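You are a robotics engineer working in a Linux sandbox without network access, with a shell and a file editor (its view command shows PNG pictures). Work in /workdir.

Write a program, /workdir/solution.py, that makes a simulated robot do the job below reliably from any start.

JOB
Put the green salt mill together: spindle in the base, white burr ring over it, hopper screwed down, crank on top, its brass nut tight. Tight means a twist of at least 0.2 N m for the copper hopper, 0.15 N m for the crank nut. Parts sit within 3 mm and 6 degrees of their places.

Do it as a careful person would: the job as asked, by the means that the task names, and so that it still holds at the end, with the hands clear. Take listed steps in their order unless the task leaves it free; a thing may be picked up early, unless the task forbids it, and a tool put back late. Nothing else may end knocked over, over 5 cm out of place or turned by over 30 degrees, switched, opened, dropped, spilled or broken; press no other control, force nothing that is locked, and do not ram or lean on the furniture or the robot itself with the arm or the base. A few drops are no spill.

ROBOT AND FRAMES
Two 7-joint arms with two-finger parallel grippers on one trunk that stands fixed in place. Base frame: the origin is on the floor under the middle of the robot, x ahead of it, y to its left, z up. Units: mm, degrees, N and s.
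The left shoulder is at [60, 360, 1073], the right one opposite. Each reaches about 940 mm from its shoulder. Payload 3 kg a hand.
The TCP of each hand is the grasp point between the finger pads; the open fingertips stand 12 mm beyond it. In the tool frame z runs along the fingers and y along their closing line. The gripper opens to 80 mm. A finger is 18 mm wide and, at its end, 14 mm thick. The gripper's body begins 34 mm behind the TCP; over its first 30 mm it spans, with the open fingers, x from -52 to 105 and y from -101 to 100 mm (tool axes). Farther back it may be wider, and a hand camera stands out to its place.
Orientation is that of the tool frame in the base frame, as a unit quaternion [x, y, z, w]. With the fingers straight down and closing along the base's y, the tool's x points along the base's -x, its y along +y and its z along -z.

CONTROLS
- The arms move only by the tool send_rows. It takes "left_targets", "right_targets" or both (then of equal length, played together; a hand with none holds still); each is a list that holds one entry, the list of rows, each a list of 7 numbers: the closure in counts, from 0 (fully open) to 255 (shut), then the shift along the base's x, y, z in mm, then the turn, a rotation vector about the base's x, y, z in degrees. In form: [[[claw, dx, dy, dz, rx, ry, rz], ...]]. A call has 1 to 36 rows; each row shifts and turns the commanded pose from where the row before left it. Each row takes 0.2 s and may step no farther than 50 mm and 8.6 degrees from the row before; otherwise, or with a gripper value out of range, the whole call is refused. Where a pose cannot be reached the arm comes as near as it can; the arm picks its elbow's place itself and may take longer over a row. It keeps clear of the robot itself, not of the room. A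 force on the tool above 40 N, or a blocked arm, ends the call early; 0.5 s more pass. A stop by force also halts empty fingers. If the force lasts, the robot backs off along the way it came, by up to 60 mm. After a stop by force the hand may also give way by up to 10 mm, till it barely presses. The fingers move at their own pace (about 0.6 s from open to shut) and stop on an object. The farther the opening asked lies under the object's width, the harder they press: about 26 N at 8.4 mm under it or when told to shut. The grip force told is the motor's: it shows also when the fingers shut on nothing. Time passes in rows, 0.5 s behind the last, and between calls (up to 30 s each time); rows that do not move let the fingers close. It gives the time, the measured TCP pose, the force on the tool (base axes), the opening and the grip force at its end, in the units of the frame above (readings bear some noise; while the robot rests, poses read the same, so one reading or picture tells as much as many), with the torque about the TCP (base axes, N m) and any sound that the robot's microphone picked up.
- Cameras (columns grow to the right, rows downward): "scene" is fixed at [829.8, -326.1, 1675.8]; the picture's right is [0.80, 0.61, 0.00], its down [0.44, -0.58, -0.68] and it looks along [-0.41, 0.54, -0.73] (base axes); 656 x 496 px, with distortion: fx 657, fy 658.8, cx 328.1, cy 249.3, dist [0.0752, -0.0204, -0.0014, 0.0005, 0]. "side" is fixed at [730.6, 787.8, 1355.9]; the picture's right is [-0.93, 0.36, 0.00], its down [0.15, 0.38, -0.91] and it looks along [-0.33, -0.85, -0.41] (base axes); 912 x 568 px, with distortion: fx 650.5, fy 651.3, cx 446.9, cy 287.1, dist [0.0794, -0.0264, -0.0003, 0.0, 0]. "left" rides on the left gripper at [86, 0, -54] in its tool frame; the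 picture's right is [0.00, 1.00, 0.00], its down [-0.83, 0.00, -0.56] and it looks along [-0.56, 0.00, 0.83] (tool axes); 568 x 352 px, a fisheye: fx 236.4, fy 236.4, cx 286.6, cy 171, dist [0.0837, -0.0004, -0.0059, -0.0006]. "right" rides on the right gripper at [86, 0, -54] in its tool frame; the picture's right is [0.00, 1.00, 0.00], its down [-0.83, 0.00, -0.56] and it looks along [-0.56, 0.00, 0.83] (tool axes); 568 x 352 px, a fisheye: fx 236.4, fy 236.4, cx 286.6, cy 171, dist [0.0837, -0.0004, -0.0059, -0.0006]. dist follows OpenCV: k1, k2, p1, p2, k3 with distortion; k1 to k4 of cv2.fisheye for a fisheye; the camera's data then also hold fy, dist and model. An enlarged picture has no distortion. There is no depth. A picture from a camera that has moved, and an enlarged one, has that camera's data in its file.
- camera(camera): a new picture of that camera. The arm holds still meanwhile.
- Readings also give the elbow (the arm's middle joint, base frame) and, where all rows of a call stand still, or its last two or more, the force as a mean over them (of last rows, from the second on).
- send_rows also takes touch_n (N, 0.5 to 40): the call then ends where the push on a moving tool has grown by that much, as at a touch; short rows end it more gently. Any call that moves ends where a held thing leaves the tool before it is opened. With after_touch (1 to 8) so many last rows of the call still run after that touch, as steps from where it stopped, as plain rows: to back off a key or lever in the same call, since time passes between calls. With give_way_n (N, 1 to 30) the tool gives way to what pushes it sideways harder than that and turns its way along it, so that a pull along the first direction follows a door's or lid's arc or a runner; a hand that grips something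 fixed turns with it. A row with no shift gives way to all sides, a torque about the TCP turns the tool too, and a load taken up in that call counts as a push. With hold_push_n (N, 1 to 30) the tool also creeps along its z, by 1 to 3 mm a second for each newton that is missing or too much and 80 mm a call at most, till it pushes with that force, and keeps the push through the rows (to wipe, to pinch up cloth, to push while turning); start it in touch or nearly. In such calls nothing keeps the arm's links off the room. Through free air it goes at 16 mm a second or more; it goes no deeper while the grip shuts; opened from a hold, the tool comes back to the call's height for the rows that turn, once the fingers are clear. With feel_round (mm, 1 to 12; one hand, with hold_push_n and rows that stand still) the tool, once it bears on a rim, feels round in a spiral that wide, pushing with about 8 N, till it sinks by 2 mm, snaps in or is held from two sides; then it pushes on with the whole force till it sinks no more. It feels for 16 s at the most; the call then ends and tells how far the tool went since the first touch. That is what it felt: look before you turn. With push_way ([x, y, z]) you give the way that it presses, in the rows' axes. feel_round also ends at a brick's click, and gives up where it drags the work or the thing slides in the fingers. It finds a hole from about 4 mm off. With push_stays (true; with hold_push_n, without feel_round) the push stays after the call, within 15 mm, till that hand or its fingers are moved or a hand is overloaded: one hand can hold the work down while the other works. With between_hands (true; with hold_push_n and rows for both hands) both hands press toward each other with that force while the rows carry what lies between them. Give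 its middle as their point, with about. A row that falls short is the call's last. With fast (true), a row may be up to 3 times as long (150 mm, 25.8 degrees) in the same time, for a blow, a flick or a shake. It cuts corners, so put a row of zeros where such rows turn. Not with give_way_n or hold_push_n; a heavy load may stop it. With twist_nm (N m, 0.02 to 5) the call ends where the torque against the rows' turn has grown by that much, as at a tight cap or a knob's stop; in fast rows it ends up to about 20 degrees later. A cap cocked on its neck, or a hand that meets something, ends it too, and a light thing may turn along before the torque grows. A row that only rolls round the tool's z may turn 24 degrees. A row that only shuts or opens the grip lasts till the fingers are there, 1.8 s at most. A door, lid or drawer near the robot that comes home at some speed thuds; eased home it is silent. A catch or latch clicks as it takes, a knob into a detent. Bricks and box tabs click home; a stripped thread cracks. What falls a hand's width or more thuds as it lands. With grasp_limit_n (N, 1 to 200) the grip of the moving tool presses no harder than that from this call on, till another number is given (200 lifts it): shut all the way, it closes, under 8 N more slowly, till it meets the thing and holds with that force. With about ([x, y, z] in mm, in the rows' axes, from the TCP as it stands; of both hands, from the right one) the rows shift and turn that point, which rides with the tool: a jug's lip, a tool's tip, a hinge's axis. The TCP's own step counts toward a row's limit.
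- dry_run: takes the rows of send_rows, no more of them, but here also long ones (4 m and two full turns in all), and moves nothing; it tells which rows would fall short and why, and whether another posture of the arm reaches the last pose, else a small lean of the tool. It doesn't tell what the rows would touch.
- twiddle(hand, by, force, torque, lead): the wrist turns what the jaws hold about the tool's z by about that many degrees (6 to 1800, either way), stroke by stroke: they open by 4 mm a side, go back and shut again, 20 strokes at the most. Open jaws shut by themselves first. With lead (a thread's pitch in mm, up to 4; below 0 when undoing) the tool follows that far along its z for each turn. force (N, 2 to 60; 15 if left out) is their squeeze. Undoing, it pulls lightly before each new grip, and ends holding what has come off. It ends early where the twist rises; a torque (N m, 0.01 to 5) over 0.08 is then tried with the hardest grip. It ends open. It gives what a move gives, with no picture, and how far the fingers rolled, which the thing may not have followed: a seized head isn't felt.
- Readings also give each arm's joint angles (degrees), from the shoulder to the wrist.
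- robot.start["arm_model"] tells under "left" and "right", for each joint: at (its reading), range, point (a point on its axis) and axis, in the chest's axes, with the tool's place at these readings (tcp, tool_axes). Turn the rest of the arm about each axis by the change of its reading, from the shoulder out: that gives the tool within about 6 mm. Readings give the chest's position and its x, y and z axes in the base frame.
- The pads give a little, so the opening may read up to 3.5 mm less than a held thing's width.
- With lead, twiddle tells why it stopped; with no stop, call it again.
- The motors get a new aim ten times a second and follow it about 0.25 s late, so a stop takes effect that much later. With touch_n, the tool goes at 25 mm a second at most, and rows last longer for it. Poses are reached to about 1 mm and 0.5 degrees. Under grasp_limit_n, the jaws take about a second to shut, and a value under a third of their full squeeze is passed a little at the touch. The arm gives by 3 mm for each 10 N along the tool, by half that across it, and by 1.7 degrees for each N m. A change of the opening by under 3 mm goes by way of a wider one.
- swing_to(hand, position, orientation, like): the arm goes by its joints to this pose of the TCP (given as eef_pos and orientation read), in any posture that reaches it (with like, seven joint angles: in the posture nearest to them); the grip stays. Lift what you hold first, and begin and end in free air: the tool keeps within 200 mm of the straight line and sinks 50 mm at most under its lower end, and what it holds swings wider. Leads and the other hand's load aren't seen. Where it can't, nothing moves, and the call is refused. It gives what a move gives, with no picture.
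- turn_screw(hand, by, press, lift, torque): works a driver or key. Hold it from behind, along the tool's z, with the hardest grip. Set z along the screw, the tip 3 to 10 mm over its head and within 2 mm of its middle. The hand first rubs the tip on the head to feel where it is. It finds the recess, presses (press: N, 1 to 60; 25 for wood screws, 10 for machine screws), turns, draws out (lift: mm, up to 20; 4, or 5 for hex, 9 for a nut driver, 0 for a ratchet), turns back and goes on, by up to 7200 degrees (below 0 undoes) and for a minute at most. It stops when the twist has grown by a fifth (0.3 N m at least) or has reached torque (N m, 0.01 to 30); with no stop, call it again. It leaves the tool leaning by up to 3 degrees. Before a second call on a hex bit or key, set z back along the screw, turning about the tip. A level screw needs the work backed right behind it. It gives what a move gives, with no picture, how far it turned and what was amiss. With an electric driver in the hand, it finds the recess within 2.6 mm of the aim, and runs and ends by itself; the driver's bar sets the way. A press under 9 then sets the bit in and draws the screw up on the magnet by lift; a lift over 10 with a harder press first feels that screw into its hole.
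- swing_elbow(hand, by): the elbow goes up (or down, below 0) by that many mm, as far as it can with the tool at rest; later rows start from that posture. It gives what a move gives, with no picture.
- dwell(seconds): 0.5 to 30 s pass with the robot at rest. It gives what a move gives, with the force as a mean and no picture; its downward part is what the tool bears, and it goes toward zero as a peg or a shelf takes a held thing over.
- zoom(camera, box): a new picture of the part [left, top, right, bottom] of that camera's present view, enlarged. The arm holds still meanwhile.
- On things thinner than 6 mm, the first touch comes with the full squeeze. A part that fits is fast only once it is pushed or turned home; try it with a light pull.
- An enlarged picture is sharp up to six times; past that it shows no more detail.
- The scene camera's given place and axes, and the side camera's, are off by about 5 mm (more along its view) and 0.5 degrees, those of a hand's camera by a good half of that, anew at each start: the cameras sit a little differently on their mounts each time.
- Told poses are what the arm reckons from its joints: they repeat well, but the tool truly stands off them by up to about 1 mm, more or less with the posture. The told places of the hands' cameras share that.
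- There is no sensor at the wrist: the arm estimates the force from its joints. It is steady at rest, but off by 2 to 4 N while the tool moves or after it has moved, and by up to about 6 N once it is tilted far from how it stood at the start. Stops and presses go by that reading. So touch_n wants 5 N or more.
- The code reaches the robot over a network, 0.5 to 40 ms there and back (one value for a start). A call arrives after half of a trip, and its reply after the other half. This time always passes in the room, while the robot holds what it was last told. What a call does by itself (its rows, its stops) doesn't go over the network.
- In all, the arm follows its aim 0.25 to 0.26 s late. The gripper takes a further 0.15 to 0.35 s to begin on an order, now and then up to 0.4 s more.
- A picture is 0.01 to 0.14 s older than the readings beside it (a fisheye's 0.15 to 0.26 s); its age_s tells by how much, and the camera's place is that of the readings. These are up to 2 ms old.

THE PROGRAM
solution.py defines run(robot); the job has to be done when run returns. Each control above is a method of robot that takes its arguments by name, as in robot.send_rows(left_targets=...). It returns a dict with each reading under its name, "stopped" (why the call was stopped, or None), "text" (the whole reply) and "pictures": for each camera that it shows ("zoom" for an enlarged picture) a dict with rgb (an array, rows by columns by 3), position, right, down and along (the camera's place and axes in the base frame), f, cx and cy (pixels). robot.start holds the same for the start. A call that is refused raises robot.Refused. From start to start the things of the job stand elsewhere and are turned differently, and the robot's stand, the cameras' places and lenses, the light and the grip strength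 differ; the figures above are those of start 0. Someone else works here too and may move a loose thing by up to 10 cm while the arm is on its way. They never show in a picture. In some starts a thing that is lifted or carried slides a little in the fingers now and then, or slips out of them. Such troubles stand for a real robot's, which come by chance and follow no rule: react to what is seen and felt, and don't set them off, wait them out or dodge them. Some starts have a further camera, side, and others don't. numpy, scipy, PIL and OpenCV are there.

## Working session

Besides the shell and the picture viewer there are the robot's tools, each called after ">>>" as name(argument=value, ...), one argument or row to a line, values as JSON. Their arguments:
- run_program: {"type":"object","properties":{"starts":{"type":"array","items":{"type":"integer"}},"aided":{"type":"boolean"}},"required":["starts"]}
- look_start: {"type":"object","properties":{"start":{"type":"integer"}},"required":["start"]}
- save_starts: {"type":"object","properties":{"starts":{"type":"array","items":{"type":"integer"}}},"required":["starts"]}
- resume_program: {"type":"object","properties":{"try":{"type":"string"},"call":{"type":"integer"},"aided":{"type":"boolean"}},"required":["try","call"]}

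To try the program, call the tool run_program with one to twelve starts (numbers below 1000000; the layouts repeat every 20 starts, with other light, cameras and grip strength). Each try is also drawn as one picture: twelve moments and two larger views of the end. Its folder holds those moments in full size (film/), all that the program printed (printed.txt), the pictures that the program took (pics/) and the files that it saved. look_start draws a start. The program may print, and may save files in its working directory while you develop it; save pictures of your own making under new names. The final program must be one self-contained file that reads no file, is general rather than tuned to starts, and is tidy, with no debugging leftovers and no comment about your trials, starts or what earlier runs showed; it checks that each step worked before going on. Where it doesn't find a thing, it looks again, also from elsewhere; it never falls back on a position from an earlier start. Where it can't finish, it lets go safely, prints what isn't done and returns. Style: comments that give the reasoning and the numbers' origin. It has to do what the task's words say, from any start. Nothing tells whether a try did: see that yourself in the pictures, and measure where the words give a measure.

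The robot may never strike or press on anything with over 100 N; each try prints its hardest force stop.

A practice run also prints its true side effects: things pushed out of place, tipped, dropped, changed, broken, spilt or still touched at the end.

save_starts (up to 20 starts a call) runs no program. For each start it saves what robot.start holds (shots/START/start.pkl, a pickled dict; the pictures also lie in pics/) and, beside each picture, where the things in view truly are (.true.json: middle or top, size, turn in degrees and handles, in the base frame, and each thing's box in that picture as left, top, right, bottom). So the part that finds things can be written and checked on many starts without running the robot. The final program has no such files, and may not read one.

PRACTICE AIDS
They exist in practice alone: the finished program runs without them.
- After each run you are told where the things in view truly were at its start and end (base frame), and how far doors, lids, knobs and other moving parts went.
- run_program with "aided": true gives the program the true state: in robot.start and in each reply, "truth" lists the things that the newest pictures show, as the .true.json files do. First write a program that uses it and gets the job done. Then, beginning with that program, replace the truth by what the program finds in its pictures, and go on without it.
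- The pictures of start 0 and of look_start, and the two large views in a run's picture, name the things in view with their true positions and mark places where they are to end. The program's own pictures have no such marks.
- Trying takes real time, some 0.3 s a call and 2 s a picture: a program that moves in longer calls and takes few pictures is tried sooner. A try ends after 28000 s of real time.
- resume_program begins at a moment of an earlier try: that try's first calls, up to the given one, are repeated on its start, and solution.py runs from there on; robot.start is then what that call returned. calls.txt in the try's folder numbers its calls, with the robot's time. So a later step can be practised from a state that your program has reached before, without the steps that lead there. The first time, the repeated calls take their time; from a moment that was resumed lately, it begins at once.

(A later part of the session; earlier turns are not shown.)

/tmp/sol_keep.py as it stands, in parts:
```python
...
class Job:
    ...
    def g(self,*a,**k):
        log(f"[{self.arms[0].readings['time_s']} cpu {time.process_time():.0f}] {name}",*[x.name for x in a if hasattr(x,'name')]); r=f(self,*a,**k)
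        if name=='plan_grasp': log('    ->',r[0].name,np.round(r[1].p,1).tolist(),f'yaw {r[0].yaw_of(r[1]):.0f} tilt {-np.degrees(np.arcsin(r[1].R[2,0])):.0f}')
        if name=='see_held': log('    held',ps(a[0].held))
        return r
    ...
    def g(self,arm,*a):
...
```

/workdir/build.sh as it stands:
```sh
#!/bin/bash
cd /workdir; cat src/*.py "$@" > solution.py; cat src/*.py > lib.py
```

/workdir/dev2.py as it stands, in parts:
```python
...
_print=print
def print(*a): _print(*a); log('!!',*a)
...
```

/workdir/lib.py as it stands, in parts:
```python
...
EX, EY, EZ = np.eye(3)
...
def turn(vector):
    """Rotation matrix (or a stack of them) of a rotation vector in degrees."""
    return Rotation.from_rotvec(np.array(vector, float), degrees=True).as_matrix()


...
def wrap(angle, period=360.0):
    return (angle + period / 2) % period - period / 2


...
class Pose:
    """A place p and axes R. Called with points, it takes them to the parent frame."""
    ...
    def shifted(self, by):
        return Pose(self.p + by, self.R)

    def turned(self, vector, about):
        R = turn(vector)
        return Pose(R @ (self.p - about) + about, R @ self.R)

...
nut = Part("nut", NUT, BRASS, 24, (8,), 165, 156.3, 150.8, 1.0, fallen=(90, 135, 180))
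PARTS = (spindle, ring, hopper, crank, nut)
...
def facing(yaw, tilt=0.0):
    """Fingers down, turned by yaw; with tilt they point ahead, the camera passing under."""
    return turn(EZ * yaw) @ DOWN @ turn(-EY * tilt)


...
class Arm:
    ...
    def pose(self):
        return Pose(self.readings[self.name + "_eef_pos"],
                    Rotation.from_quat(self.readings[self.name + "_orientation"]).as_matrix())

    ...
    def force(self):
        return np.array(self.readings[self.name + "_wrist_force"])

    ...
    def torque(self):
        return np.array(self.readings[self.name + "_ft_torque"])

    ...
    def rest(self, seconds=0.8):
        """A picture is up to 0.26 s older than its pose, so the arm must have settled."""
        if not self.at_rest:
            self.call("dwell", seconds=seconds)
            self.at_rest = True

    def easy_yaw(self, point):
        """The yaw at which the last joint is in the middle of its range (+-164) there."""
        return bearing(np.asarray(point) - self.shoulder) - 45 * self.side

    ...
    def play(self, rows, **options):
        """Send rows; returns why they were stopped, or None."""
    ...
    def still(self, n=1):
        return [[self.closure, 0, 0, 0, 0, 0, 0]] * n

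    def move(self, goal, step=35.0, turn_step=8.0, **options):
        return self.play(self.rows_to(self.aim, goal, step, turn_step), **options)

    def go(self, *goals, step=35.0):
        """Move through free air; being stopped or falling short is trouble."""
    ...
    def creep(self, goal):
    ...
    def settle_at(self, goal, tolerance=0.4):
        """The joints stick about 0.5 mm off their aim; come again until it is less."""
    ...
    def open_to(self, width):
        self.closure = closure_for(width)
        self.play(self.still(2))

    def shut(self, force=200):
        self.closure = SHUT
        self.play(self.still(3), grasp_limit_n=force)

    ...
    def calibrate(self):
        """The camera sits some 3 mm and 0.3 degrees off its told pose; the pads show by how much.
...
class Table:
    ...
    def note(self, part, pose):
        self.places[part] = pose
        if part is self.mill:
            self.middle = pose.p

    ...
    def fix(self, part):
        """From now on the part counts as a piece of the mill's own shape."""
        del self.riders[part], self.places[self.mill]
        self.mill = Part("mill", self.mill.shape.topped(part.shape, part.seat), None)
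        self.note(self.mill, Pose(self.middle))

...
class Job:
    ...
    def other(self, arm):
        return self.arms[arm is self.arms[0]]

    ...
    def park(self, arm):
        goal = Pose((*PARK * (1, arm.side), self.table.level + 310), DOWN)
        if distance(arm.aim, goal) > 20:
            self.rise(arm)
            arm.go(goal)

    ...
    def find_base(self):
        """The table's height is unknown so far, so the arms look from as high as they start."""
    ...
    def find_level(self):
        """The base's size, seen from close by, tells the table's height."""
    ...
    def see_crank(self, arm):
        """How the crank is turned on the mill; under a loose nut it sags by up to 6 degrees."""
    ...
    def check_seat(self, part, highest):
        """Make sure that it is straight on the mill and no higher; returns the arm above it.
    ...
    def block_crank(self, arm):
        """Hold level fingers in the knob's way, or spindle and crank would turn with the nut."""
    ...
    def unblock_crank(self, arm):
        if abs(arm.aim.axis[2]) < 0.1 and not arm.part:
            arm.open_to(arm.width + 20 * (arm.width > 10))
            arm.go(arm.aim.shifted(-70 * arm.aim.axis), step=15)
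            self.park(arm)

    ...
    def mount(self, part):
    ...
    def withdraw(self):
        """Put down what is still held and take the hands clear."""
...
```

```bash
cd /workdir && cat > meas.py <<'E'


# ======================= torque measurement after the job (dev only) =======================
def tr(robot,cam='scene'):
    out={}
    for c in (cam,):
        for t in robot.camera(camera=c).get('truth',[]): out[t['name'].split()[-1]]=t
    return {k:(out[k].get('yaw'),out[k]['centre'][2]) for k in ('base','hopper','spindle','crank','nut') if k in out}
def measure(job):
    robot=job.robot; t=job.table
    job.active=None
    arm=job.check_seat(nut,nut.lands+1); job.see_crank(arm); helper=job.other(arm)
    push=job.block_crank(helper)
    arm.open_to(40)
    y0=arm.easy_yaw(t.middle)-130
    hand=Pose(t.middle+EZ*(nut.seat+14),facing(y0)); arm.creep(hand); arm.settle_at(hand)
    arm.rest(2); f0=helper.force@push
    _print('MEAS before',tr(robot,arm.name))
    # turn back quickly until the knob meets the other hand, then in small steps
    for stroke in range(3):
        arm.shut(); yaw=y0; met=0
        while yaw<y0+260 and met<14:
            yaw+=4 if met else 8
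            arm.move(Pose(arm.aim.p,facing(yaw)),turn_step=4); arm.rest(0.7)
            f=helper.force@push-f0
            if abs(f)>0.7 or met:
                met+=1; _print(f'MEAS nut yaw+{yaw-y0:.0f} twist {f*0.08:.2f} Tz {arm.torque[2]:.2f} gf {arm.readings[arm.name+"_grip_force"]}',tr(robot,arm.name) if met%3==0 else '')
        arm.open_to(40)
        if met: break
        arm.go(Pose(arm.aim.p,facing(y0)))
    arm.rest(2); _print('MEAS after',round((helper.force@push-f0)*.08,2),tr(robot,arm.name))
    job.park(arm)
    # the hopper, from the side
    job.unblock_crank(helper) if False else None
    helper.open_to(helper.width+20*(helper.width>10)); helper.go(helper.aim.shifted(-90*helper.aim.axis),step=15)
    helper.open_to(80)
    R=helper.aim.R; h=Pose(t.middle+EZ*108,R)
    helper.go(h.shifted(-150*h.axis),step=15); helper.creep(h.shifted(-8*h.axis)); helper.shut(); helper.rest(1.5)
    T0=helper.torque[2]; F0=helper.force; _print('MEAS hopper before',helper.width,tr(robot))
    for k in range(6):
        helper.move(helper.aim.turned(EZ*2.5,t.middle),turn_step=1.3); helper.rest(1)
        T=helper.torque[2]-T0+np.cross(helper.pose.p-t.middle,helper.force-F0)[2]/1000
        _print(f'MEAS hopper +{2.5*(k+1)} T {T:.2f}',tr(robot) if k%2 else '')
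    helper.open_to(80); helper.go(helper.aim.shifted(-120*helper.aim.axis),step=15)
def run(robot):
    job = Job(robot)
    try:
        job.find_base()
        for arm in job.arms:
            arm.calibrate()
        job.find_level()
        for part in PARTS:
            job.mount(part)
        print("The mill is together.")
        job.withdraw()
        measure(job)
    except (Trouble, robot.Refused) as trouble:
        print(f"Gave up: {trouble}.")
E
./build.sh dev2.py meas.py
```

```text
(no output)
```

>>> run_program(
  starts=[110,45],
  aided=true,
)

```text
start 110: the program ran to its end; ended at 1075 s after 499 calls; force stops 0; side effects: none; picture: runs/072_start110/film.png
truly, at the start (base frame, mm): salt mill base middle [581.0, 167.0, 953.0], turned 6.0 degrees; burr spindle middle [490.0, -4.0, 976.0], turned -39.0 degrees; burr ring middle [587.0, 58.0, 929.0], turned 4.0 degrees; mill crank middle [458.0, 172.0, 937.0], turned 138.0 degrees; copper hopper middle [572.0, -14.0, 955.0], turned 97.0 degrees; crank nut middle [498.0, 56.0, 926.0], turned 94.0 degrees; spindle block middle [597.0, 275.0, 928.0], turned -90.0 degrees
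truly, at the end (base frame, mm): salt mill base middle [580.0, 168.0, 953.0], turned -2.0 degrees; burr spindle middle [580.0, 168.0, 1019.0], turned 78.0 degrees; burr ring middle [580.0, 168.0, 985.0], turned -84.0 degrees; mill crank middle [546.0, 191.0, 1077.0], turned 145.0 degrees; copper hopper middle [580.0, 168.0, 1015.0], turned 26.0 degrees; crank nut middle [580.0, 168.0, 1077.0], turned 119.0 degrees; dinner plate middle [795.0, 130.0, 930.0], turned -90.0 degrees; spindle block middle [597.0, 275.0, 928.0], turned -90.0 degrees; end drawer middle [625.0, 178.0, 770.0], slid to 0.0 (shut 0.0, open 400.0); kitchen roll middle [995.0, 15.0, 1033.0], turned -90.0 degrees
truly, parts that move: end drawer slides from 0 (shut) to 400 (open) mm: 0 at the start, 0 to 0 on the way, 0 at the end
burr ring: as it is held, the burr ring cannot be brought to the mill
The mill is together.
MEAS before {'base': (-2.0, 953.0), 'hopper': (26.0, 1015.0), 'spindle': (-135.0, 1019.0), 'crank': (-67.0, 1077.0), 'nut': (-93.0, 1077.0)}
MEAS nut yaw+160 twist 0.06 Tz 0.20 gf 21.2 
MEAS nut yaw+164 twist 0.05 Tz 0.24 gf 21.0 
MEAS nut yaw+168 twist 0.05 Tz 0.16 gf 21.0 {'base': (-2.0, 953.0), 'hopper': (26.0, 1015.0), 'spindle': (33.0, 1019.0), 'crank': (101.0, 1077.0), 'nut': (75.0, 1077.0)}
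MEAS nut yaw+172 twist 0.02 Tz 0.16 gf 20.7 
MEAS nut yaw+176 twist 0.01 Tz 0.11 gf 21.1 
MEAS nut yaw+180 twist 0.04 Tz 0.09 gf 21.0 {'base': (-2.0, 953.0), 'hopper': (26.0, 1015.0), 'spindle': (45.0, 1019.0), 'crank': (113.0, 1077.0), 'nut': (87.0, 1077.0)}
MEAS nut yaw+184 twist 0.02 Tz 0.18 gf 21.4 
MEAS nut yaw+188 twist 0.01 Tz 0.23 gf 21.1 
MEAS nut yaw+192 twist 0.00 Tz 0.25 gf 21.1 {'base': (-2.0, 953.0), 'hopper': (26.0, 1015.0), 'spindle': (57.0, 1019.0), 'crank': (125.0, 1077.0), 'nut': (99.0, 1077.0)}
MEAS nut yaw+196 twist 0.04 Tz 0.16 gf 20.8 
MEAS nut yaw+200 twist 0.03 Tz 0.07 gf 21.6 
MEAS nut yaw+204 twist 0.01 Tz -0.03 gf 20.5 {'base': (-2.0, 953.0), 'hopper': (26.0, 1015.0), 'spindle': (70.0, 1019.0), 'crank': (137.0, 1077.0), 'nut': (111.0, 1077.0)}
MEAS nut yaw+208 twist -0.00 Tz 0.00 gf 21.0 
MEAS nut yaw+212 twist -0.03 Tz 0.14 gf 20.7 
MEAS after -0.01 {'base': (-2.0, 953.0), 'hopper': (26.0, 1015.0), 'spindle': (78.0, 1019.0), 'crank': (145.0, 1077.0), 'nut': (119.0, 1077.0)}
Gave up: the right hand did not get through: stopped in row 2 (right hand): the force on the tool changed by as much as was asked; the commanded pose now lies on the row's line, as far along as the tool got.

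start 45: the program ran to its end; ended at 987 s after 441 calls; force stops 0; side effects: none; picture: runs/072_start45/film.png
truly, at the start (base frame, mm): salt mill base middle [511.0, -8.0, 953.0], turned -102.0 degrees; burr spindle middle [482.0, 93.0, 976.0], turned -17.0 degrees; burr ring middle [393.0, -15.0, 929.0], turned 74.0 degrees; mill crank middle [424.0, 236.0, 937.0], turned -128.0 degrees; copper hopper middle [486.0, -130.0, 955.0], turned -98.0 degrees; crank nut middle [562.0, 242.0, 926.0], turned 72.0 degrees; spindle block middle [547.0, 125.0, 928.0], turned -90.0 degrees; cooling rack middle [755.0, 340.0, 927.0], turned -90.0 degrees; dinner plate middle [745.0, -20.0, 930.0], turned -90.0 degrees; kitchen roll middle [945.0, -135.0, 1033.0], turned -90.0 degrees
truly, at the end (base frame, mm): salt mill base middle [511.0, -10.0, 953.0], turned -109.0 degrees; burr spindle middle [511.0, -10.0, 1019.0], turned 27.0 degrees; burr ring middle [511.0, -10.0, 985.0], turned 103.0 degrees; mill crank middle [548.0, -28.0, 1077.0], turned -26.0 degrees; copper hopper middle [511.0, -10.0, 1015.0], turned -177.0 degrees; crank nut middle [512.0, -10.0, 1077.0], turned 27.0 degrees; spindle block middle [547.0, 125.0, 928.0], turned -90.0 degrees; end drawer middle [575.0, 28.0, 770.0], slid to 0.0 (shut 0.0, open 400.0); dinner plate middle [745.0, -20.0, 930.0], turned -90.0 degrees; cooling rack middle [755.0, 340.0, 927.0], turned -90.0 degrees; linen drawer middle [575.0, 486.0, 770.0], slid to 0.0 (shut 0.0, open 400.0)
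truly, parts that move: end drawer slides from 0 (shut) to 400 (open) mm: 0 at the start, 0 to 0 on the way, 0 at the end; linen drawer slides from 0 (shut) to 400 (open) mm: 0 at the start, 0 to 0 on the way, 0 at the end
nut: the nut slipped out of the fingers
The mill is together.
MEAS before {'base': (-109.0, 953.0), 'hopper': (-177.0, 1015.0), 'spindle': (-41.0, 1019.0), 'crank': (-94.0, 1077.0), 'nut': (-41.0, 1077.0)}
MEAS nut yaw+16 twist -0.06 Tz 0.00 gf 21.1 
MEAS nut yaw+20 twist -0.03 Tz 0.02 gf 21.0 
MEAS nut yaw+24 twist -0.11 Tz 0.03 gf 21.4 {'base': (-109.0, 953.0), 'hopper': (-177.0, 1015.0), 'spindle': (-18.0, 1019.0), 'crank': (-70.0, 1077.0), 'nut': (-17.0, 1077.0)}
MEAS nut yaw+28 twist -0.11 Tz 0.05 gf 21.1 
MEAS nut yaw+32 twist -0.02 Tz 0.09 gf 21.1 
MEAS nut yaw+36 twist -0.02 Tz 0.07 gf 21.3 {'base': (-109.0, 953.0), 'hopper': (-177.0, 1015.0), 'spindle': (-6.0, 1019.0), 'crank': (-58.0, 1077.0), 'nut': (-5.0, 1077.0)}
MEAS nut yaw+40 twist -0.02 Tz 0.13 gf 21.1 
MEAS nut yaw+44 twist 0.05 Tz 0.05 gf 21.3 
MEAS nut yaw+48 twist 0.04 Tz 0.05 gf 20.9 {'base': (-109.0, 953.0), 'hopper': (-177.0, 1015.0), 'spindle': (7.0, 1019.0), 'crank': (-46.0, 1077.0), 'nut': (7.0, 1077.0)}
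MEAS nut yaw+52 twist 0.05 Tz 0.15 gf 21.7 
MEAS nut yaw+56 twist 0.05 Tz 0.06 gf 21.2 
MEAS nut yaw+60 twist 0.02 Tz 0.08 gf 20.9 {'base': (-109.0, 953.0), 'hopper': (-177.0, 1015.0), 'spindle': (18.0, 1019.0), 'crank': (-34.0, 1077.0), 'nut': (19.0, 1077.0)}
MEAS nut yaw+64 twist -0.03 Tz 0.04 gf 20.8 
MEAS nut yaw+68 twist 0.01 Tz 0.11 gf 21.3 
MEAS after 0.07 {'base': (-109.0, 953.0), 'hopper': (-177.0, 1015.0), 'spindle': (27.0, 1019.0), 'crank': (-26.0, 1077.0), 'nut': (27.0, 1077.0)}
Gave up: the left hand did not get through: stopped in row 4 (left hand): the force on the tool changed by as much as was asked; the commanded pose now lies on the row's line, as far along as the tool got.
```

```bash
cd /workdir && cat > meas2.py <<'E'


# ======================= torque measurement after the job (dev only, resumed) =======================
def tr(robot,cam='scene'):
    out={}
    for t in robot.camera(camera=cam).get('truth',[]): out[t['name'].split()[-1]]=t
    return out
def yw(d): return {k:d[k].get('yaw') for k in ('base','hopper','spindle','crank','nut') if k in d}
def run(robot):
    st=dict(robot.start); st.update(robot.dwell(seconds=0.5)); pics={}; T={}
    for c in ('left','right','scene'):
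        r=robot.camera(camera=c); pics[c]=r['pictures'][c]
        for t in r.get('truth',[]): T[t['name'].split()[-1]]=t
    st['pictures']=pics; st.setdefault('arm_model',{'left':{'point':[[60,360,0]]},'right':{'point':[[60,-360,0]]}})
    robot.start=st; job=Job(robot); t=job.table; t.note(t.mill,Pose((*T['base']['centre'][:2],918)))
    for part in PARTS:
        t.riders[part]=Pose(EZ*part.seat,turn(EZ*(T['crank']['yaw'] if part is crank else 0))); job.done.append(part)
        if part in (ring,hopper): t.fix(part)
    for a in job.arms: a.calibrate()
    arm=job.check_seat(nut,nut.lands+1); job.see_crank(arm); helper=job.other(arm)
    push=job.block_crank(helper); arm.open_to(40)
    y0=arm.easy_yaw(t.middle)-140
    hand=Pose(t.middle+EZ*(nut.seat+14),facing(y0)); arm.creep(hand); arm.settle_at(hand)
    print('before',yw(tr(robot,arm.name)))
    # 1: turn back with a light grip till the knob rests on the other hand and the pads slip
    def stroke(force,deg,report):
        arm.go(Pose(arm.aim.p,facing(y0))); arm.rest(4); helper.at_rest=False; helper.rest(6); f0=helper.force@push
        a=yw(tr(robot,arm.name)); arm.shut(force); arm.play(arm.still(6)); F=[]
        for k in range(1,1+int(deg/report)):
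            arm.move(Pose(arm.aim.p,facing(y0+k*report)),turn_step=min(7,report/2)); arm.rest(3 if report<20 else .5); F.append(round((f0-helper.force@push)*.08,2))
        gf=arm.readings[arm.name+'_grip_force']; arm.open_to(40); b=yw(tr(robot,arm.name))
        print(f'grip {force} (reads {gf}) twist {F} crank {a["crank"]}->{b["crank"]} nut on spindle {wrap(a["nut"]-a["spindle"])}->{wrap(b["nut"]-b["spindle"])}')
        return abs(wrap(a['crank']-b['crank']))
    while stroke(8,270,90)>5: pass
    for force in (12,15,17,19,200): stroke(force,24,4)
    job.park(arm)
    helper.open_to(helper.width+20*(helper.width>10)); helper.go(helper.aim.shifted(-110*helper.aim.axis),step=15)
    helper.open_to(80)
    R=helper.aim.R; h=Pose(t.middle+EZ*100,R)
    try:
        helper.go(h.shifted(-170*h.axis),step=15); helper.go(h.shifted(-2*h.axis),step=8); helper.shut(); helper.rest(3)
        T0=helper.torque[2]; F0=helper.force; print('hopper before',helper.width,yw(tr(robot)))
        for k in range(6):
            helper.move(helper.aim.turned(EZ*2.5,t.middle),turn_step=1.3); helper.rest(2)
            Tq=helper.torque[2]-T0+np.cross(helper.pose.p-t.middle,helper.force-F0)[2]/1000
            print(f'hopper +{2.5*(k+1)} T {Tq:.2f}',yw(tr(robot)) if k%2 else '')
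        helper.open_to(80); helper.go(helper.aim.shifted(-120*helper.aim.axis),step=15)
    except Trouble as e: print(e)
E
./build.sh meas2.py
```

```text
(no output)
```

>>> resume_program(
  try="runs/069_start110",
  call=539,
  aided=true,
)

```text
start 110: the program ran to its end; ended at 1646 s after 182 calls; force stops 0; side effects: none; picture: runs/073_start110/film.png
truly, at the start (base frame, mm): salt mill base middle [581.0, 167.0, 953.0], turned 6.0 degrees; burr spindle middle [490.0, -4.0, 976.0], turned -39.0 degrees; burr ring middle [587.0, 58.0, 929.0], turned 4.0 degrees; mill crank middle [458.0, 172.0, 937.0], turned 138.0 degrees; copper hopper middle [572.0, -14.0, 955.0], turned 97.0 degrees; crank nut middle [498.0, 56.0, 926.0], turned 94.0 degrees; spindle block middle [597.0, 275.0, 928.0], turned -90.0 degrees
truly, at the end (base frame, mm): salt mill base middle [580.0, 168.0, 953.0], turned -4.0 degrees; burr spindle middle [580.0, 167.0, 1019.0], turned -179.0 degrees; burr ring middle [580.0, 167.0, 985.0], turned -86.0 degrees; mill crank middle [564.0, 130.0, 1077.0], turned -113.0 degrees; copper hopper middle [580.0, 168.0, 1015.0], turned 24.0 degrees; crank nut middle [580.0, 167.0, 1077.0], turned -83.0 degrees; dinner plate middle [795.0, 130.0, 930.0], turned -90.0 degrees; spindle block middle [597.0, 275.0, 928.0], turned -90.0 degrees; end drawer middle [625.0, 178.0, 770.0], slid to 0.0 (shut 0.0, open 400.0); kitchen roll middle [995.0, 15.0, 1033.0], turned -90.0 degrees
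truly, parts that move: end drawer slides from 0 (shut) to 400 (open) mm: 0 at the start, 0 to 0 on the way, 0 at the end; linen drawer slides from 0 (shut) to 400 (open) mm: 0 at the start, 0 to 0 on the way, 0 at the end
before {'base': -4.0, 'hopper': 24.0, 'spindle': -135.0, 'crank': -68.0, 'nut': -84.0}
grip 8 (reads 8.1) twist [np.float64(-0.02), np.float64(-0.01), np.float64(0.03)] crank -68.0->-159.0 nut on spindle 51.0->51.0
grip 8 (reads 7.1) twist [np.float64(0.04), np.float64(0.02), np.float64(-0.0)] crank -159.0->-113.0 nut on spindle 51.0->52.0
grip 8 (reads 6.7) twist [np.float64(0.07), np.float64(-0.01), np.float64(0.03)] crank -113.0->-113.0 nut on spindle 52.0->52.0
grip 12 (reads 11.4) twist [np.float64(0.08), np.float64(0.05), np.float64(0.01), np.float64(0.04), np.float64(0.05), np.float64(0.04)] crank -113.0->-113.0 nut on spindle 53.0->56.0
grip 15 (reads 13.1) twist [np.float64(0.01), np.float64(0.08), np.float64(0.1), np.float64(-0.02), np.float64(0.02), np.float64(0.02)] crank -113.0->-113.0 nut on spindle 56.0->59.0
grip 17 (reads 15.1) twist [np.float64(0.03), np.float64(0.06), np.float64(0.11), np.float64(0.11), np.float64(0.15), np.float64(0.16)] crank -113.0->-113.0 nut on spindle 59.0->71.0
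grip 19 (reads 21.2) twist [np.float64(0.06), np.float64(0.02), np.float64(0.02), np.float64(0.07), np.float64(0.05), np.float64(0.1)] crank -113.0->-113.0 nut on spindle 71.0->74.0
grip 200 (reads 21.5) twist [np.float64(0.03), np.float64(0.04), np.float64(0.02), np.float64(-0.03), np.float64(-0.04), np.float64(0.02)] crank -113.0->-113.0 nut on spindle 74.0->96.0
the right arm fell short of its goal
```

```bash
cd /workdir && python3 - <<'E'
s=open('meas2.py').read()
i=s.index("    # 1: turn back")
head=s[:i]
open('meas_head.py','w').write(head)
open('meas3.py','w').write(head+'''    def g(sec=3):
        arm.at_rest=False; arm.rest(sec); return helper.force@push, helper.torque[2], arm.torque[2]
    def rel():
        b=yw(tr(robot,arm.name)); return b['crank'], wrap(b['nut']-b['spindle']), wrap(b['spindle']-b['crank'])
    print('noise',[round(g()[0],1) for _ in range(10)], [round(g(15)[0],1) for _ in range(4)])
    # bring the knob near the other side by pushing the nut round with the hardest grip
    c0=rel()[0]; need=(-113-4-c0)%360
    while need>0:
        d=min(need,270); arm.go(Pose(arm.aim.p,facing(y0))); arm.shut(); arm.move(Pose(arm.aim.p,facing(y0+d)),turn_step=6); arm.play(arm.still(2)); arm.open_to(40); need-=d
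        print('turned',d,rel())
    arm.go(Pose(arm.aim.p,facing(y0))); arm.shut(); f0=np.mean([g(10) for _ in range(3)],0); print('base',f0)
    for k in range(1,26):
        arm.move(Pose(arm.aim.p,facing(y0+3*k)),turn_step=1.5); f=np.array(g(6))-f0
        print(f'hand +{3*k} twist {-f[0]*.074:.2f} helperTz {f[1]:.2f} ownTz {f[2]:.2f} w {arm.width} gf {arm.readings[arm.name+"_grip_force"]}',rel())
    arm.open_to(40); print('after',np.mean([g(10) for _ in range(2)],0)-f0)
''')
E
./build.sh meas3.py
```

```text
(no output)
```

>>> resume_program(
  try="runs/069_start110",
  call=539,
  aided=true,
)

```text
start 110: the program ran to its end; ended at 1664 s after 138 calls; force stops 0; side effects: none; picture: runs/074_start110/film.png
truly, at the start (base frame, mm): salt mill base middle [581.0, 167.0, 953.0], turned 6.0 degrees; burr spindle middle [490.0, -4.0, 976.0], turned -39.0 degrees; burr ring middle [587.0, 58.0, 929.0], turned 4.0 degrees; mill crank middle [458.0, 172.0, 937.0], turned 138.0 degrees; copper hopper middle [572.0, -14.0, 955.0], turned 97.0 degrees; crank nut middle [498.0, 56.0, 926.0], turned 94.0 degrees; spindle block middle [597.0, 275.0, 928.0], turned -90.0 degrees
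truly, at the end (base frame, mm): salt mill base middle [580.0, 168.0, 953.0], turned -4.0 degrees; burr spindle middle [580.0, 167.0, 1019.0], turned -179.0 degrees; burr ring middle [580.0, 167.0, 985.0], turned -86.0 degrees; mill crank middle [564.0, 129.0, 1077.0], turned -113.0 degrees; copper hopper middle [580.0, 168.0, 1015.0], turned 24.0 degrees; crank nut middle [580.0, 167.0, 1077.0], turned -59.0 degrees; spindle block middle [597.0, 275.0, 928.0], turned -90.0 degrees; dinner plate middle [795.0, 130.0, 930.0], turned -90.0 degrees; end drawer middle [625.0, 178.0, 770.0], slid to 0.0 (shut 0.0, open 400.0); cooling rack middle [805.0, 490.0, 927.0], turned -90.0 degrees; kitchen roll middle [995.0, 15.0, 1033.0], turned -90.0 degrees
truly, parts that move: end drawer slides from 0 (shut) to 400 (open) mm: 0 at the start, 0 to 0 on the way, 0 at the end
: -84.0}
noise [np.float64(2.0), np.float64(2.0), np.float64(1.8), np.float64(1.8), np.float64(1.9), np.float64(1.6), np.float64(2.0), np.float64(1.5), np.float64(1.4), np.float64(0.9)] [np.float64(1.6), np.float64(1.0), np.float64(1.4), np.float64(1.3)]
turned 270 (-158.0, 51.0, -68.0)
turned 41.0 (-117.0, 51.0, -68.0)
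base [ 1.60082115 -0.58666667  0.31      ]
hand +3 twist -0.02 helperTz 0.01 ownTz -0.13 w 22.8 gf 21.5 (-114.0, 51.0, -68.0)
hand +6 twist 0.10 helperTz 0.16 ownTz -0.17 w 22.8 gf 21.3 (-113.0, 52.0, -67.0)
hand +9 twist 0.09 helperTz 0.18 ownTz -0.15 w 22.8 gf 20.9 (-112.0, 55.0, -68.0)
hand +12 twist 0.15 helperTz 0.35 ownTz -0.13 w 22.8 gf 20.8 (-112.0, 57.0, -67.0)
hand +15 twist 0.07 helperTz 0.20 ownTz -0.14 w 22.8 gf 21.4 (-112.0, 60.0, -67.0)
hand +18 twist 0.05 helperTz 0.05 ownTz -0.18 w 22.8 gf 20.4 (-112.0, 63.0, -67.0)
hand +21 twist -0.01 helperTz -0.01 ownTz -0.21 w 22.8 gf 21.4 (-112.0, 66.0, -67.0)
hand +24 twist 0.02 helperTz 0.07 ownTz -0.20 w 22.8 gf 20.8 (-112.0, 69.0, -67.0)
hand +27 twist 0.04 helperTz 0.12 ownTz -0.17 w 22.8 gf 20.7 (-112.0, 72.0, -67.0)
hand +30 twist 0.05 helperTz 0.02 ownTz -0.13 w 22.8 gf 20.7 (-112.0, 75.0, -67.0)
hand +33 twist 0.04 helperTz -0.00 ownTz -0.13 w 22.8 gf 21.2 (-112.0, 78.0, -67.0)
hand +36 twist 0.09 helperTz 0.05 ownTz -0.13 w 22.8 gf 20.1 (-112.0, 81.0, -67.0)
hand +39 twist 0.11 helperTz -0.00 ownTz -0.12 w 22.8 gf 21.1 (-112.0, 84.0, -67.0)
hand +42 twist 0.02 helperTz -0.08 ownTz -0.04 w 22.8 gf 21.4 (-112.0, 87.0, -67.0)
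hand +45 twist -0.00 helperTz -0.08 ownTz -0.16 w 22.8 gf 21.1 (-112.0, 90.0, -67.0)
hand +48 twist 0.06 helperTz -0.01 ownTz -0.11 w 22.8 gf 21.3 (-112.0, 92.0, -66.0)
hand +51 twist 0.06 helperTz -0.10 ownTz 0.00 w 22.8 gf 20.8 (-112.0, 95.0, -66.0)
hand +54 twist 0.06 helperTz -0.06 ownTz -0.06 w 22.8 gf 20.9 (-112.0, 98.0, -66.0)
hand +57 twist 0.06 helperTz -0.03 ownTz 0.02 w 22.8 gf 20.6 (-112.0, 101.0, -66.0)
hand +60 twist 0.07 helperTz -0.05 ownTz -0.02 w 22.8 gf 21.3 (-112.0, 104.0, -66.0)
hand +63 twist 0.09 helperTz -0.01 ownTz -0.06 w 22.8 gf 21.0 (-112.0, 107.0, -66.0)
hand +66 twist 0.09 helperTz 0.06 ownTz -0.04 w 22.8 gf 20.8 (-112.0, 110.0, -66.0)
hand +69 twist 0.08 helperTz 0.08 ownTz -0.03 w 22.8 gf 21.1 (-112.0, 113.0, -66.0)
hand +72 twist 0.13 helperTz 0.23 ownTz -0.15 w 22.8 gf 20.7 (-112.0, 116.0, -66.0)
hand +75 twist 0.07 helperTz 0.25 ownTz -0.13 w 22.8 gf 20.4 (-112.0, 119.0, -66.0)
after [-0.61114745  0.22666667 -0.12      ]
```

```bash
cd /workdir; for d in runs/01[6-9]* runs/02[0-5]*; do echo "=== $d $(wc -l < $d/printed.txt)"; done; grep -l -i "nut" e*.py x*.py | tr '\n' ' '
```

```text
=== runs/016_start0 28
=== runs/017_start0 39
=== runs/018_start0 35
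=== runs/019_start0 13
=== runs/020_start0 32
=== runs/021_start0 22
=== runs/022_start0 22
=== runs/023_start0 15
=== runs/024_start0 5
=== runs/024_start1 5
=== runs/024_start2 5
=== runs/024_start3 5
=== runs/024_start4 5
=== runs/024_start5 5
=== runs/024_start6 5
=== runs/024_start7 5
=== runs/024_start8 5
=== runs/024_start9 5
=== runs/025_start10 5
=== runs/025_start11 5
=== runs/025_start12 5
=== runs/025_start13 5
=== runs/025_start14 5
=== runs/025_start15 5
=== runs/025_start16 5
=== runs/025_start17 5
=== runs/025_start18 5
=== runs/025_start19 5
e4.py e8.py exp30.py 
```

```bash
cd /workdir && for d in runs/016* runs/017* runs/018* runs/019* runs/020* runs/021*; do echo "=== $d"; cut -c1-260 $d/printed.txt; done
```

```text
=== runs/016_start0
start keys ['stopped', 'text', 'time_s', 'chest position', 'chest axes', 'truth', 'pictures', 'arm_model']
{'at': [14.11, -7.75, 5.12, 108.11, 0.7, 79.58, 19.06], 'range': [[-164.0, 164.0], [-99.0, 99.0], [-164.0, 164.0], [6.0, 174.0], [-164.0, 164.0], [-33.0, 179.0], [-209.0, 119.0]], 'point': [[60.0, -360.0, 0.0], [60.0, -360.0, 0.0], [18.7, -370.4, 313.1], [95.9
every row is in reach
[63.9, -13.0, -36.9, 140.3, 112.6, 56.5, -139.5] [100.9, -387.8, 1396.1]
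[66.2, 6.8, -33.2, 131.8, 127.4, 63.9, -144.9] [144.0, -281.0, 1379.0] [ 509.7   74.8 1079.1] [ 1.6 -3.5 -1.8]
  truth fork [('base', [527.0, 155.0, 953.0], -100.0, 0), ('spindle', [527.0, 156.0, 1019.0], -40.0, 0), ('crank', [519.0, 114.0, 1074.0], -101.0, 6), ('hopper', [527.0, 155.0, 1015.0], -66.0, 0), ('nut', [527.0, 156.0, 1083.0], -11.0, 0)]
  truth fork [('base', [527.0, 155.0, 953.0], -100.0, 0), ('spindle', [527.0, 156.0, 1019.0], -40.0, 0), ('crank', [519.0, 114.0, 1074.0], -101.0, 6), ('hopper', [527.0, 155.0, 1015.0], -66.0, 0), ('nut', [527.0, 156.0, 1083.0], -11.0, 0)]
  [363.4] left twiddle {'hand': 'left', 'by': 360, 'force': 15, 'torque': 0.25, 'lead': 1.0} -> [526.4, 155.0, 1087.0] yaw -180.3 w=36.2 gf=0.1 F=[-0.6, -1.3, 0.2] T=[0.23, 0.16, 0.2] | fingers rolled: 360.0 / strokes: 3
[ 2.3 -3.9 -1.8]
  truth twiddle [('base', [527.0, 155.0, 953.0], -100.0, 0), ('spindle', [527.0, 155.0, 1019.0], -43.0, 1), ('crank', [517.0, 114.0, 1073.0], -103.0, 6), ('hopper', [527.0, 155.0, 1015.0], -66.0, 0), ('nut', [527.0, 154.0, 1082.0], -10.0, 1)]
  [391.4] left twiddle {'hand': 'left', 'by': 360, 'force': 15, 'torque': 0.25, 'lead': 1.0} -> [526.3, 155.0, 1086.2] yaw -180.3 w=36.2 gf=0.0 F=[-1.7, -0.6, -0.1] T=[0.04, 0.07, 0.09] | fingers rolled: 360.0 / strokes: 3
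[ 1.9 -3.2 -1.9]
  truth twiddle [('base', [527.0, 155.0, 953.0], -100.0, 0), ('spindle', [527.0, 155.0, 1019.0], -44.0, 1), ('crank', [517.0, 114.0, 1073.0], -103.0, 6), ('hopper', [527.0, 155.0, 1015.0], -66.0, 0), ('nut', [527.0, 154.0, 1081.0], -7.0, 1)]
  [420.4] left twiddle {'hand': 'left', 'by': 360, 'force': 15, 'torque': 0.25, 'lead': 1.0} -> [527.2, 154.8, 1085.8] yaw -180.6 w=36.5 gf=0.0 F=[-0.6, -1.1, 0.3] T=[-0.07, -0.02, 0.16] | fingers rolled: 360.0 / strokes: 3
[ 0.9 -4.2 -2.7]
  truth twiddle [('base', [527.0, 155.0, 953.0], -100.0, 0), ('spindle', [527.0, 155.0, 1019.0], -43.0, 1), ('crank', [518.0, 114.0, 1073.0], -103.0, 6), ('hopper', [527.0, 155.0, 1015.0], -66.0, 0), ('nut', [527.0, 154.0, 1080.0], -5.0, 1)]
  [449.4] left twiddle {'hand': 'left', 'by': 360, 'force': 15, 'torque': 0.25, 'lead': 1.0} -> [526.3, 155.8, 1084.5] yaw -180.0 w=36.5 gf=0.1 F=[-0.6, -1.5, -0.3] T=[0.02, 0.05, 0.03] | fingers rolled: 360.0 / strokes: 3
[ 1.5 -3.6 -2.6]
  truth twiddle [('base', [527.0, 155.0, 953.0], -100.0, 0), ('spindle', [527.0, 155.0, 1019.0], -44.0, 0), ('crank', [518.0, 114.0, 1074.0], -103.0, 5), ('hopper', [527.0, 155.0, 1015.0], -66.0, 0), ('nut', [527.0, 155.0, 1079.0], -1.0, 0)]
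  [478.1] left twiddle {'hand': 'left', 'by': 360, 'force': 15, 'torque': 0.25, 'lead': 1.0} -> [526.5, 155.6, 1083.7] yaw -180.3 w=37.5 gf=0.1 F=[-1.4, -0.1, 0.7] T=[0.1, 0.03, 0.13] | fingers rolled: 360.0 / strokes: 3
[ 2.2 -3.6 -2.5]
  truth twiddle [('base', [527.0, 155.0, 953.0], -100.0, 0), ('spindle', [527.0, 155.0, 1019.0], -45.0, 1), ('crank', [517.0, 114.0, 1074.0], -103.0, 4), ('hopper', [527.0, 155.0, 1015.0], -66.0, 0), ('nut', [527.0, 154.0, 1078.0], 2.0, 1)]
  [507.0] left twiddle {'hand': 'left', 'by': 360, 'force': 15, 'torque': 0.25, 'lead': 1.0} -> [526.9, 155.1, 1082.7] yaw -180.5 w=37.5 gf=0.0 F=[-1.8, -0.3, 0.9] T=[0.07, 0.12, 0.25] | fingers rolled: 360.0 / strokes: 3
[ 1.8 -2.7 -2.7]
  truth twiddle [('base', [527.0, 155.0, 953.0], -100.0, 0), ('spindle', [527.0, 155.0, 1019.0], -51.0, 0), ('crank', [518.0, 115.0, 1077.0], -103.0, 1), ('hopper', [527.0, 155.0, 1015.0], -66.0, 0), ('nut', [527.0, 154.0, 1077.0], 5.0, 0)]
  [532.4] left twiddle {'hand': 'left', 'by': 360, 'force': 15, 'torque': 0.25, 'lead': 1.0} -> [527.2, 155.5, 1082.4] yaw -68.8 w=36.8 gf=0.0 F=[-1.7, -0.4, -0.1] T=[0.01, -0.11, 0.01] | fingers rolled: 59.0 / strokes: 3 / stopped: the twist at the wrist rose
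[ 2.7 -3.7 -2.4]
  truth twiddle [('base', [527.0, 155.0, 953.0], -100.0, 0), ('spindle', [527.0, 155.0, 1019.0], -50.0, 1), ('crank', [518.0, 115.0, 1077.0], -103.0, 1), ('hopper', [527.0, 155.0, 1015.0], -66.0, 0), ('nut', [527.0, 154.0, 1077.0], -83.0, 1)]
=== runs/017_start0
start keys ['stopped', 'text', 'time_s', 'chest position', 'chest axes', 'fingers rolled', 'strokes', 'truth', 'pictures', 'arm_model']
fork idle 0.257 [ 0.   -0.09  0.04]
  [537.1] left send_rows {'grasp_limit_n': 200} -> [527.2, 155.4, 1082.3] yaw -68.8 w=22.8 gf=26.4 F=[-0.7, -0.3, 0.1] T=[0.01, -0.04, 0.02] | 
shut 0.265 [ 0.03 -0.02  0.01]
roll 3 0.091 [0.09 0.11 0.3 ] 22.8
roll 6 0.063 [0.03 0.13 0.36] 22.8
roll 9 0.033 [-0.04 -0.04  0.32] 22.8
roll 12 0.056 [0.13 0.04 0.4 ] 22.8
roll 15 0.116 [-0.02  0.    0.3 ] 22.8
roll 18 0.094 [0.17 0.06 0.37] 22.8
roll 21 0.073 [0.06 0.16 0.45] 22.8
roll 24 0.052 [0.01 0.11 0.32] 22.8
  truth rolled [('base', [527.0, 155.0, 953.0], -100.0, 0), ('spindle', [527.0, 155.0, 1019.0], -52.0, 1), ('crank', [518.0, 115.0, 1077.0], -104.0, 1), ('hopper', [527.0, 155.0, 1015.0], -66.0, 0), ('nut', [528.0, 155.0, 1077.0], -106.0, 1)]
unroll 3 0.264 [-0.09  0.08  0.11]
unroll 6 0.434 [-0.02  0.06 -0.03]
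unroll 9 0.468 [0.02 0.04 0.06]
unroll 12 0.396 [0.03 0.01 0.16]
unroll 15 0.363 [0.03 0.09 0.19]
unroll 18 0.398 [0.06 0.1  0.14]
unroll 21 0.392 [-0.04  0.06  0.04]
unroll 24 0.371 [ 0.28  0.08 -0.05]
unroll 27 0.364 [ 0.28  0.22 -0.08]
unroll 30 0.388 [ 0.11  0.29 -0.02]
unroll 33 0.35 [ 0.2  -0.02  0.08]
unroll 36 0.344 [0.14 0.07 0.11]
  truth unrolled [('base', [527.0, 155.0, 953.0], -100.0, 0), ('spindle', [527.0, 155.0, 1019.0], -48.0, 0), ('crank', [520.0, 115.0, 1077.0], -101.0, 0), ('hopper', [527.0, 155.0, 1015.0], -66.0, 0), ('nut', [527.0, 155.0, 1077.0], -73.0, 0)]
open 0.235 [0.16 0.1  0.22]
  [606.4] left twiddle {'hand': 'left', 'by': 120, 'force': 15, 'torque': 0.3, 'lead': 1.0} -> [528.2, 155.4, 1082.2] yaw -177.0 w=36.5 gf=0.1 F=[0.3, 0.0, 0.3] T=[0.01, 0.27, 0.28] | fingers rolled: 120.0 / strokes: 2
0.36
  truth twiddle [('base', [527.0, 155.0, 953.0], -100.0, 0), ('spindle', [527.0, 155.0, 1019.0], -51.0, 0), ('crank', [518.0, 115.0, 1077.0], -103.0, 0), ('hopper', [527.0, 155.0, 1015.0], -66.0, 0), ('nut', [527.0, 154.0, 1077.0], -81.0, 0)]
  [624.2] left twiddle {'hand': 'left', 'by': 120, 'force': 15, 'torque': 0.45, 'lead': 1.0} -> [528.2, 155.8, 1081.5] yaw -177.1 w=36.5 gf=0.0 F=[0.2, 0.2, 0.2] T=[-0.15, 0.03, 0.12] | fingers rolled: 120.0 / strokes: 2
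0.291
  truth twiddle [('base', [527.0, 155.0, 953.0], -100.0, 0), ('spindle', [527.0, 155.0, 1019.0], -51.0, 0), ('crank', [518.0, 115.0, 1077.0], -103.0, 0), ('hopper', [527.0, 155.0, 1015.0], -66.0, 0), ('nut', [527.0, 154.0, 1077.0], -81.0, 0)]
  [642.4] left twiddle {'hand': 'left', 'by': 120, 'force': 15, 'torque': 0.6, 'lead': 1.0} -> [528.2, 155.5, 1080.8] yaw -176.7 w=36.5 gf=0.0 F=[-0.6, -1.1, -0.5] T=[0.09, 0.39, 0.08] | fingers rolled: 120.0 / strokes: 2
0.294
  truth twiddle [('base', [527.0, 155.0, 953.0], -100.0, 0), ('spindle', [527.0, 155.0, 1019.0], -51.0, 0), ('crank', [518.0, 115.0, 1077.0], -103.0, 0), ('hopper', [527.0, 155.0, 1015.0], -66.0, 0), ('nut', [527.0, 155.0, 1077.0], -83.0, 0)]
  [660.6] left twiddle {'hand': 'left', 'by': 120, 'force': 15, 'torque': 1.0, 'lead': 1.0} -> [527.9, 155.4, 1080.7] yaw -176.6 w=37.5 gf=0.0 F=[-0.1, -1.3, 0.9] T=[0.04, 0.12, 0.23] | fingers rolled: 120.0 / strokes: 2
0.2
  truth twiddle [('base', [527.0, 155.0, 953.0], -100.0, 0), ('spindle', [527.0, 155.0, 1019.0], -51.0, 0), ('crank', [518.0, 115.0, 1077.0], -103.0, 0), ('hopper', [527.0, 155.0, 1015.0], -66.0, 0), ('nut', [527.0, 155.0, 1077.0], -83.0, 0)]
=== runs/018_start0
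start keys ['stopped', 'text', 'time_s', 'chest position', 'chest axes', 'fingers rolled', 'strokes', 'truth', 'pictures', 'arm_model']
fork idle 0.309 0.311 [-0.09  0.17  0.13] (-83.0, -50.0, -103.0)
  [542.0] left send_rows {'grasp_limit_n': 200} -> [527.6, 155.7, 1082.7] yaw 51.2 w=22.8 gf=25.9 F=[-0.1, -0.4, 0.7] T=[-0.13, 0.18, 0.12] | 
shut 0.267 [-0.11  0.18  0.12]
roll 15 0.045 [ 0.   -0.05  0.35] 22.8 (-97.0, -51.0, -103.0)
roll 30 0.038 [0.   0.06 0.31] 22.8 (-111.0, -51.0, -103.0)
roll 45 0.059 [0.17 0.18 0.35] 23.0 (-123.0, -51.0, -103.0)
roll 60 0.111 [0.18 0.11 0.37] 23.2 (-124.0, -52.0, -104.0)
roll 75 0.013 [0.02 0.23 0.35] 22.8 (-126.0, -52.0, -104.0)
roll 90 0.068 [ 0.14 -0.17  0.39] 23.2 (-134.0, -52.0, -104.0)
roll 105 0.253 [0.13 0.19 0.  ] 23.0 (-133.0, -51.0, -103.0)
roll 120 0.007 [0.09 0.13 0.46] 23.2 (-135.0, -52.0, -104.0)
roll 135 0.136 [-0.07  0.19  0.23] 23.0 (-135.0, -52.0, -103.0)
roll 150 0.009 [0.13 0.03 0.21] 23.0 (-136.0, -52.0, -104.0)
roll 165 0.157 [0.07 0.21 0.14] 23.0 (-136.0, -52.0, -103.0)
roll 180 0.058 [0.29 0.33 0.3 ] 23.0 (-138.0, -53.0, -104.0)
roll 195 0.191 [0.02 0.24 0.23] 23.0 (-136.0, -51.0, -103.0)
roll 210 0.024 [0.18 0.04 0.28] 23.0 (-139.0, -53.0, -104.0)
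open 0.271 0.277 [0.16 0.05 0.16] (-137.0, -51.0, -102.0)
  [600.9] left send_rows {'grasp_limit_n': 200} -> [527.9, 155.3, 1082.5] yaw -158.9 w=23.0 gf=26.2 F=[-0.2, 0.1, -0.3] T=[0.14, 0.06, 0.17] | 
unroll 15 0.478 [0.1  0.17 0.01] (-131.0, -48.0, -99.0)
unroll 30 0.575 [-0.05  0.42 -0.12] (-122.0, -48.0, -99.0)
unroll 45 0.371 [ 0.15  0.1  -0.01] (-123.0, -49.0, -100.0)
unroll 60 0.552 [0.11 0.   0.01] (-122.0, -48.0, -99.0)
unroll 75 0.384 [-0.07  0.27  0.01] (-123.0, -49.0, -101.0)
unroll 90 0.504 [ 0.16  0.23 -0.08] (-122.0, -48.0, -99.0)
unroll 105 0.332 [-0.12  0.01  0.09] (-123.0, -49.0, -101.0)
unroll 120 0.419 [-0.15  0.2   0.07] (-116.0, -48.0, -100.0)
unroll 135 0.437 [-0.19  0.26  0.2 ] (-100.0, -49.0, -100.0)
unroll 150 0.4 [0.13 0.07 0.29] (-86.0, -48.0, -100.0)
unroll 165 0.378 [0.09 0.01 0.26] (-71.0, -48.0, -100.0)
unroll 180 0.329 [-0.13 -0.16 -0.04] (-56.0, -48.0, -100.0)
unroll 195 0.335 [0.25 0.1  0.37] (-41.0, -49.0, -101.0)
unroll 210 0.324 [0.02 0.06 0.08] (-26.0, -48.0, -100.0)
open 0.293 [-0.08  0.04  0.1 ]
=== runs/019_start0
start keys ['stopped', 'text', 'time_s', 'chest position', 'chest axes', 'fingers rolled', 'strokes', 'truth', 'pictures', 'arm_model']
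Traceback (most recent call last):
  File "solution.py", line 655, in run
    print('idle',tq(),tr())
                      ~~^^
  File "solution.py", line 652, in tr
    r=robot.camera(camera='side'); T={t['name'].split()[-1]:t['yaw'] for t in r['truth']}; return T.get('hopper'),T.get('base'),wrap(T.get('hopper')-T.get('base'))
                                                            ~^^^^^^^
KeyError: 'yaw'
=== runs/020_start0
start keys ['stopped', 'text', 'time_s', 'chest position', 'chest axes', 'fingers rolled', 'strokes', 'truth', 'pictures', 'arm_model']
idle 0.2 (11.0, -92.0, 103.0)
  [234.5] left send_rows {'grasp_limit_n': 200} -> [527.1, 154.3, 1046.8] yaw -0.6 w=55.0 gf=25.9 F=[-2.2, -0.4, 0.1] T=[0.34, 0.01, 0.15] | 
shut 0.19 55.0
roll 10 0.1 [-1.8 -0.4 -0.2] (1.0, -92.0, 93.0)
roll 20 0.2 [-2.2  0.6  1.1] (-9.0, -92.0, 83.0)
roll 30 0.16 [-2.6  1.8  1.7] (-19.0, -92.0, 73.0)
roll 40 0.16 [-0.3 -0.2 -0.4] (-29.0, -92.0, 63.0)
roll 50 0.08 [-3.  -1.   1.5] (-39.0, -92.0, 53.0)
roll 60 0.14 [-3.   0.8  1.4] (-49.0, -92.0, 43.0)
roll 70 0.28 [-1.9  0.1 -0.1] (-59.0, -92.0, 33.0)
roll 80 0.79 [-1.2  2.1 -0.1] (-67.0, -97.0, 30.0)
roll 90 0.46 [-4.3 -1.2  0.2] (-75.0, -105.0, 30.0)
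roll 100 0.6 [-1.1 -0.9 -0.6] (-83.0, -113.0, 30.0)
roll 110 0.4 [-1.4 -0.6 -0.7] (-89.0, -118.0, 29.0)
roll 120 0.5 [-2.9 -2.4  0. ] (-92.0, -122.0, 30.0)
roll 130 0.46 [ 1.7 -0.2  0.5] (-96.0, -126.0, 30.0)
open 0.24 (-96.0, -126.0, 30.0)
  [295.3] left send_rows {'grasp_limit_n': 200} -> [527.2, 154.5, 1046.6] yaw -130.3 w=55.0 gf=26.0 F=[-1.4, 0.1, 0.7] T=[0.21, 0.01, 0.24] | 
unroll 10 0.2 (-86.0, -126.0, 40.0)
unroll 20 0.06 (-76.0, -126.0, 50.0)
unroll 30 0.13 (-66.0, -126.0, 60.0)
unroll 40 0.05 (-56.0, -126.0, 70.0)
unroll 50 0.16 (-46.0, -126.0, 80.0)
unroll 60 0.17 (-36.0, -126.0, 90.0)
unroll 70 0.02 (-26.0, -126.0, 100.0)
unroll 80 0.11 (-16.0, -126.0, 110.0)
open 0.16 (-16.0, -126.0, 110.0)
  [333.0] left send_rows {'grasp_limit_n': 200} -> [527.8, 154.5, 1047.1] yaw -50.1 w=54.8 gf=25.8 F=[1.6, 0.1, 0.1] T=[0.09, -0.09, 0.19] | 
before [1.37, 0.54, 0.29]
lifted [-1.46, -0.58, -20.52] [ 527.7  154.5 1066.2] [('salt mill base', [527.0, 155.0, 972.0])]
  [343.1] left send_rows {'touch_n': 20} -> [527.7, 153.9, 1047.3] yaw -50.1 w=54.8 gf=26.1 F=[-1.4, -1.1, -15.3] T=[0.11, 0.21, 0.09] | 
=== runs/021_start0
start keys ['stopped', 'text', 'time_s', 'chest position', 'chest axes', 'truth', 'pictures', 'arm_model']
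idle (0.18, 0.02) (-96.0, -126.0, 30.0)
idle (0.2, 0.01)
  [366.3] left send_rows {'grasp_limit_n': 200} -> [527.3, 154.5, 1046.6] yaw -127.5 w=55.0 gf=26.1 F=[-0.2, -1.1, 0.8] T=[0.15, 0.14, 0.15] | 
shut (0.15, 0.02) 55.0
unroll 0.6 -127.5 (-0.14, 0.02) 
unroll 1.2 -126.2 (0.11, 0.03) 
unroll 1.7999999999999998 -125.7 (0.15, 0.05) 
unroll 2.4 -124.9 (0.18, 0.02) (-93.0, -126.0, 33.0)
unroll 3.0 -124.5 (0.1, 0.03) 
unroll 3.6 -123.9 (0.13, 0.03) 
unroll 4.199999999999999 -123.3 (0.08, 0.03) 
unroll 4.8 -122.6 (0.14, 0.01) (-91.0, -126.0, 35.0)
unroll 5.3999999999999995 -122.1 (0.02, 0.04) 
unroll 5.999999999999999 -121.6 (0.11, 0.02) 
unroll 6.6 -120.7 (0.04, 0.04) 
unroll 7.199999999999999 -120.2 (0.11, 0.05) (-88.0, -126.0, 38.0)
unroll 7.799999999999999 -119.6 (0.18, 0.03) 
unroll 8.4 -119.1 (0.11, 0.02) 
unroll 9.0 -118.5 (0.18, 0.02) 
unroll 9.6 -118.0 (0.17, 0.02) (-86.0, -126.0, 40.0)
open (0.07, 0.0) (-86.0, -126.0, 40.0)
```

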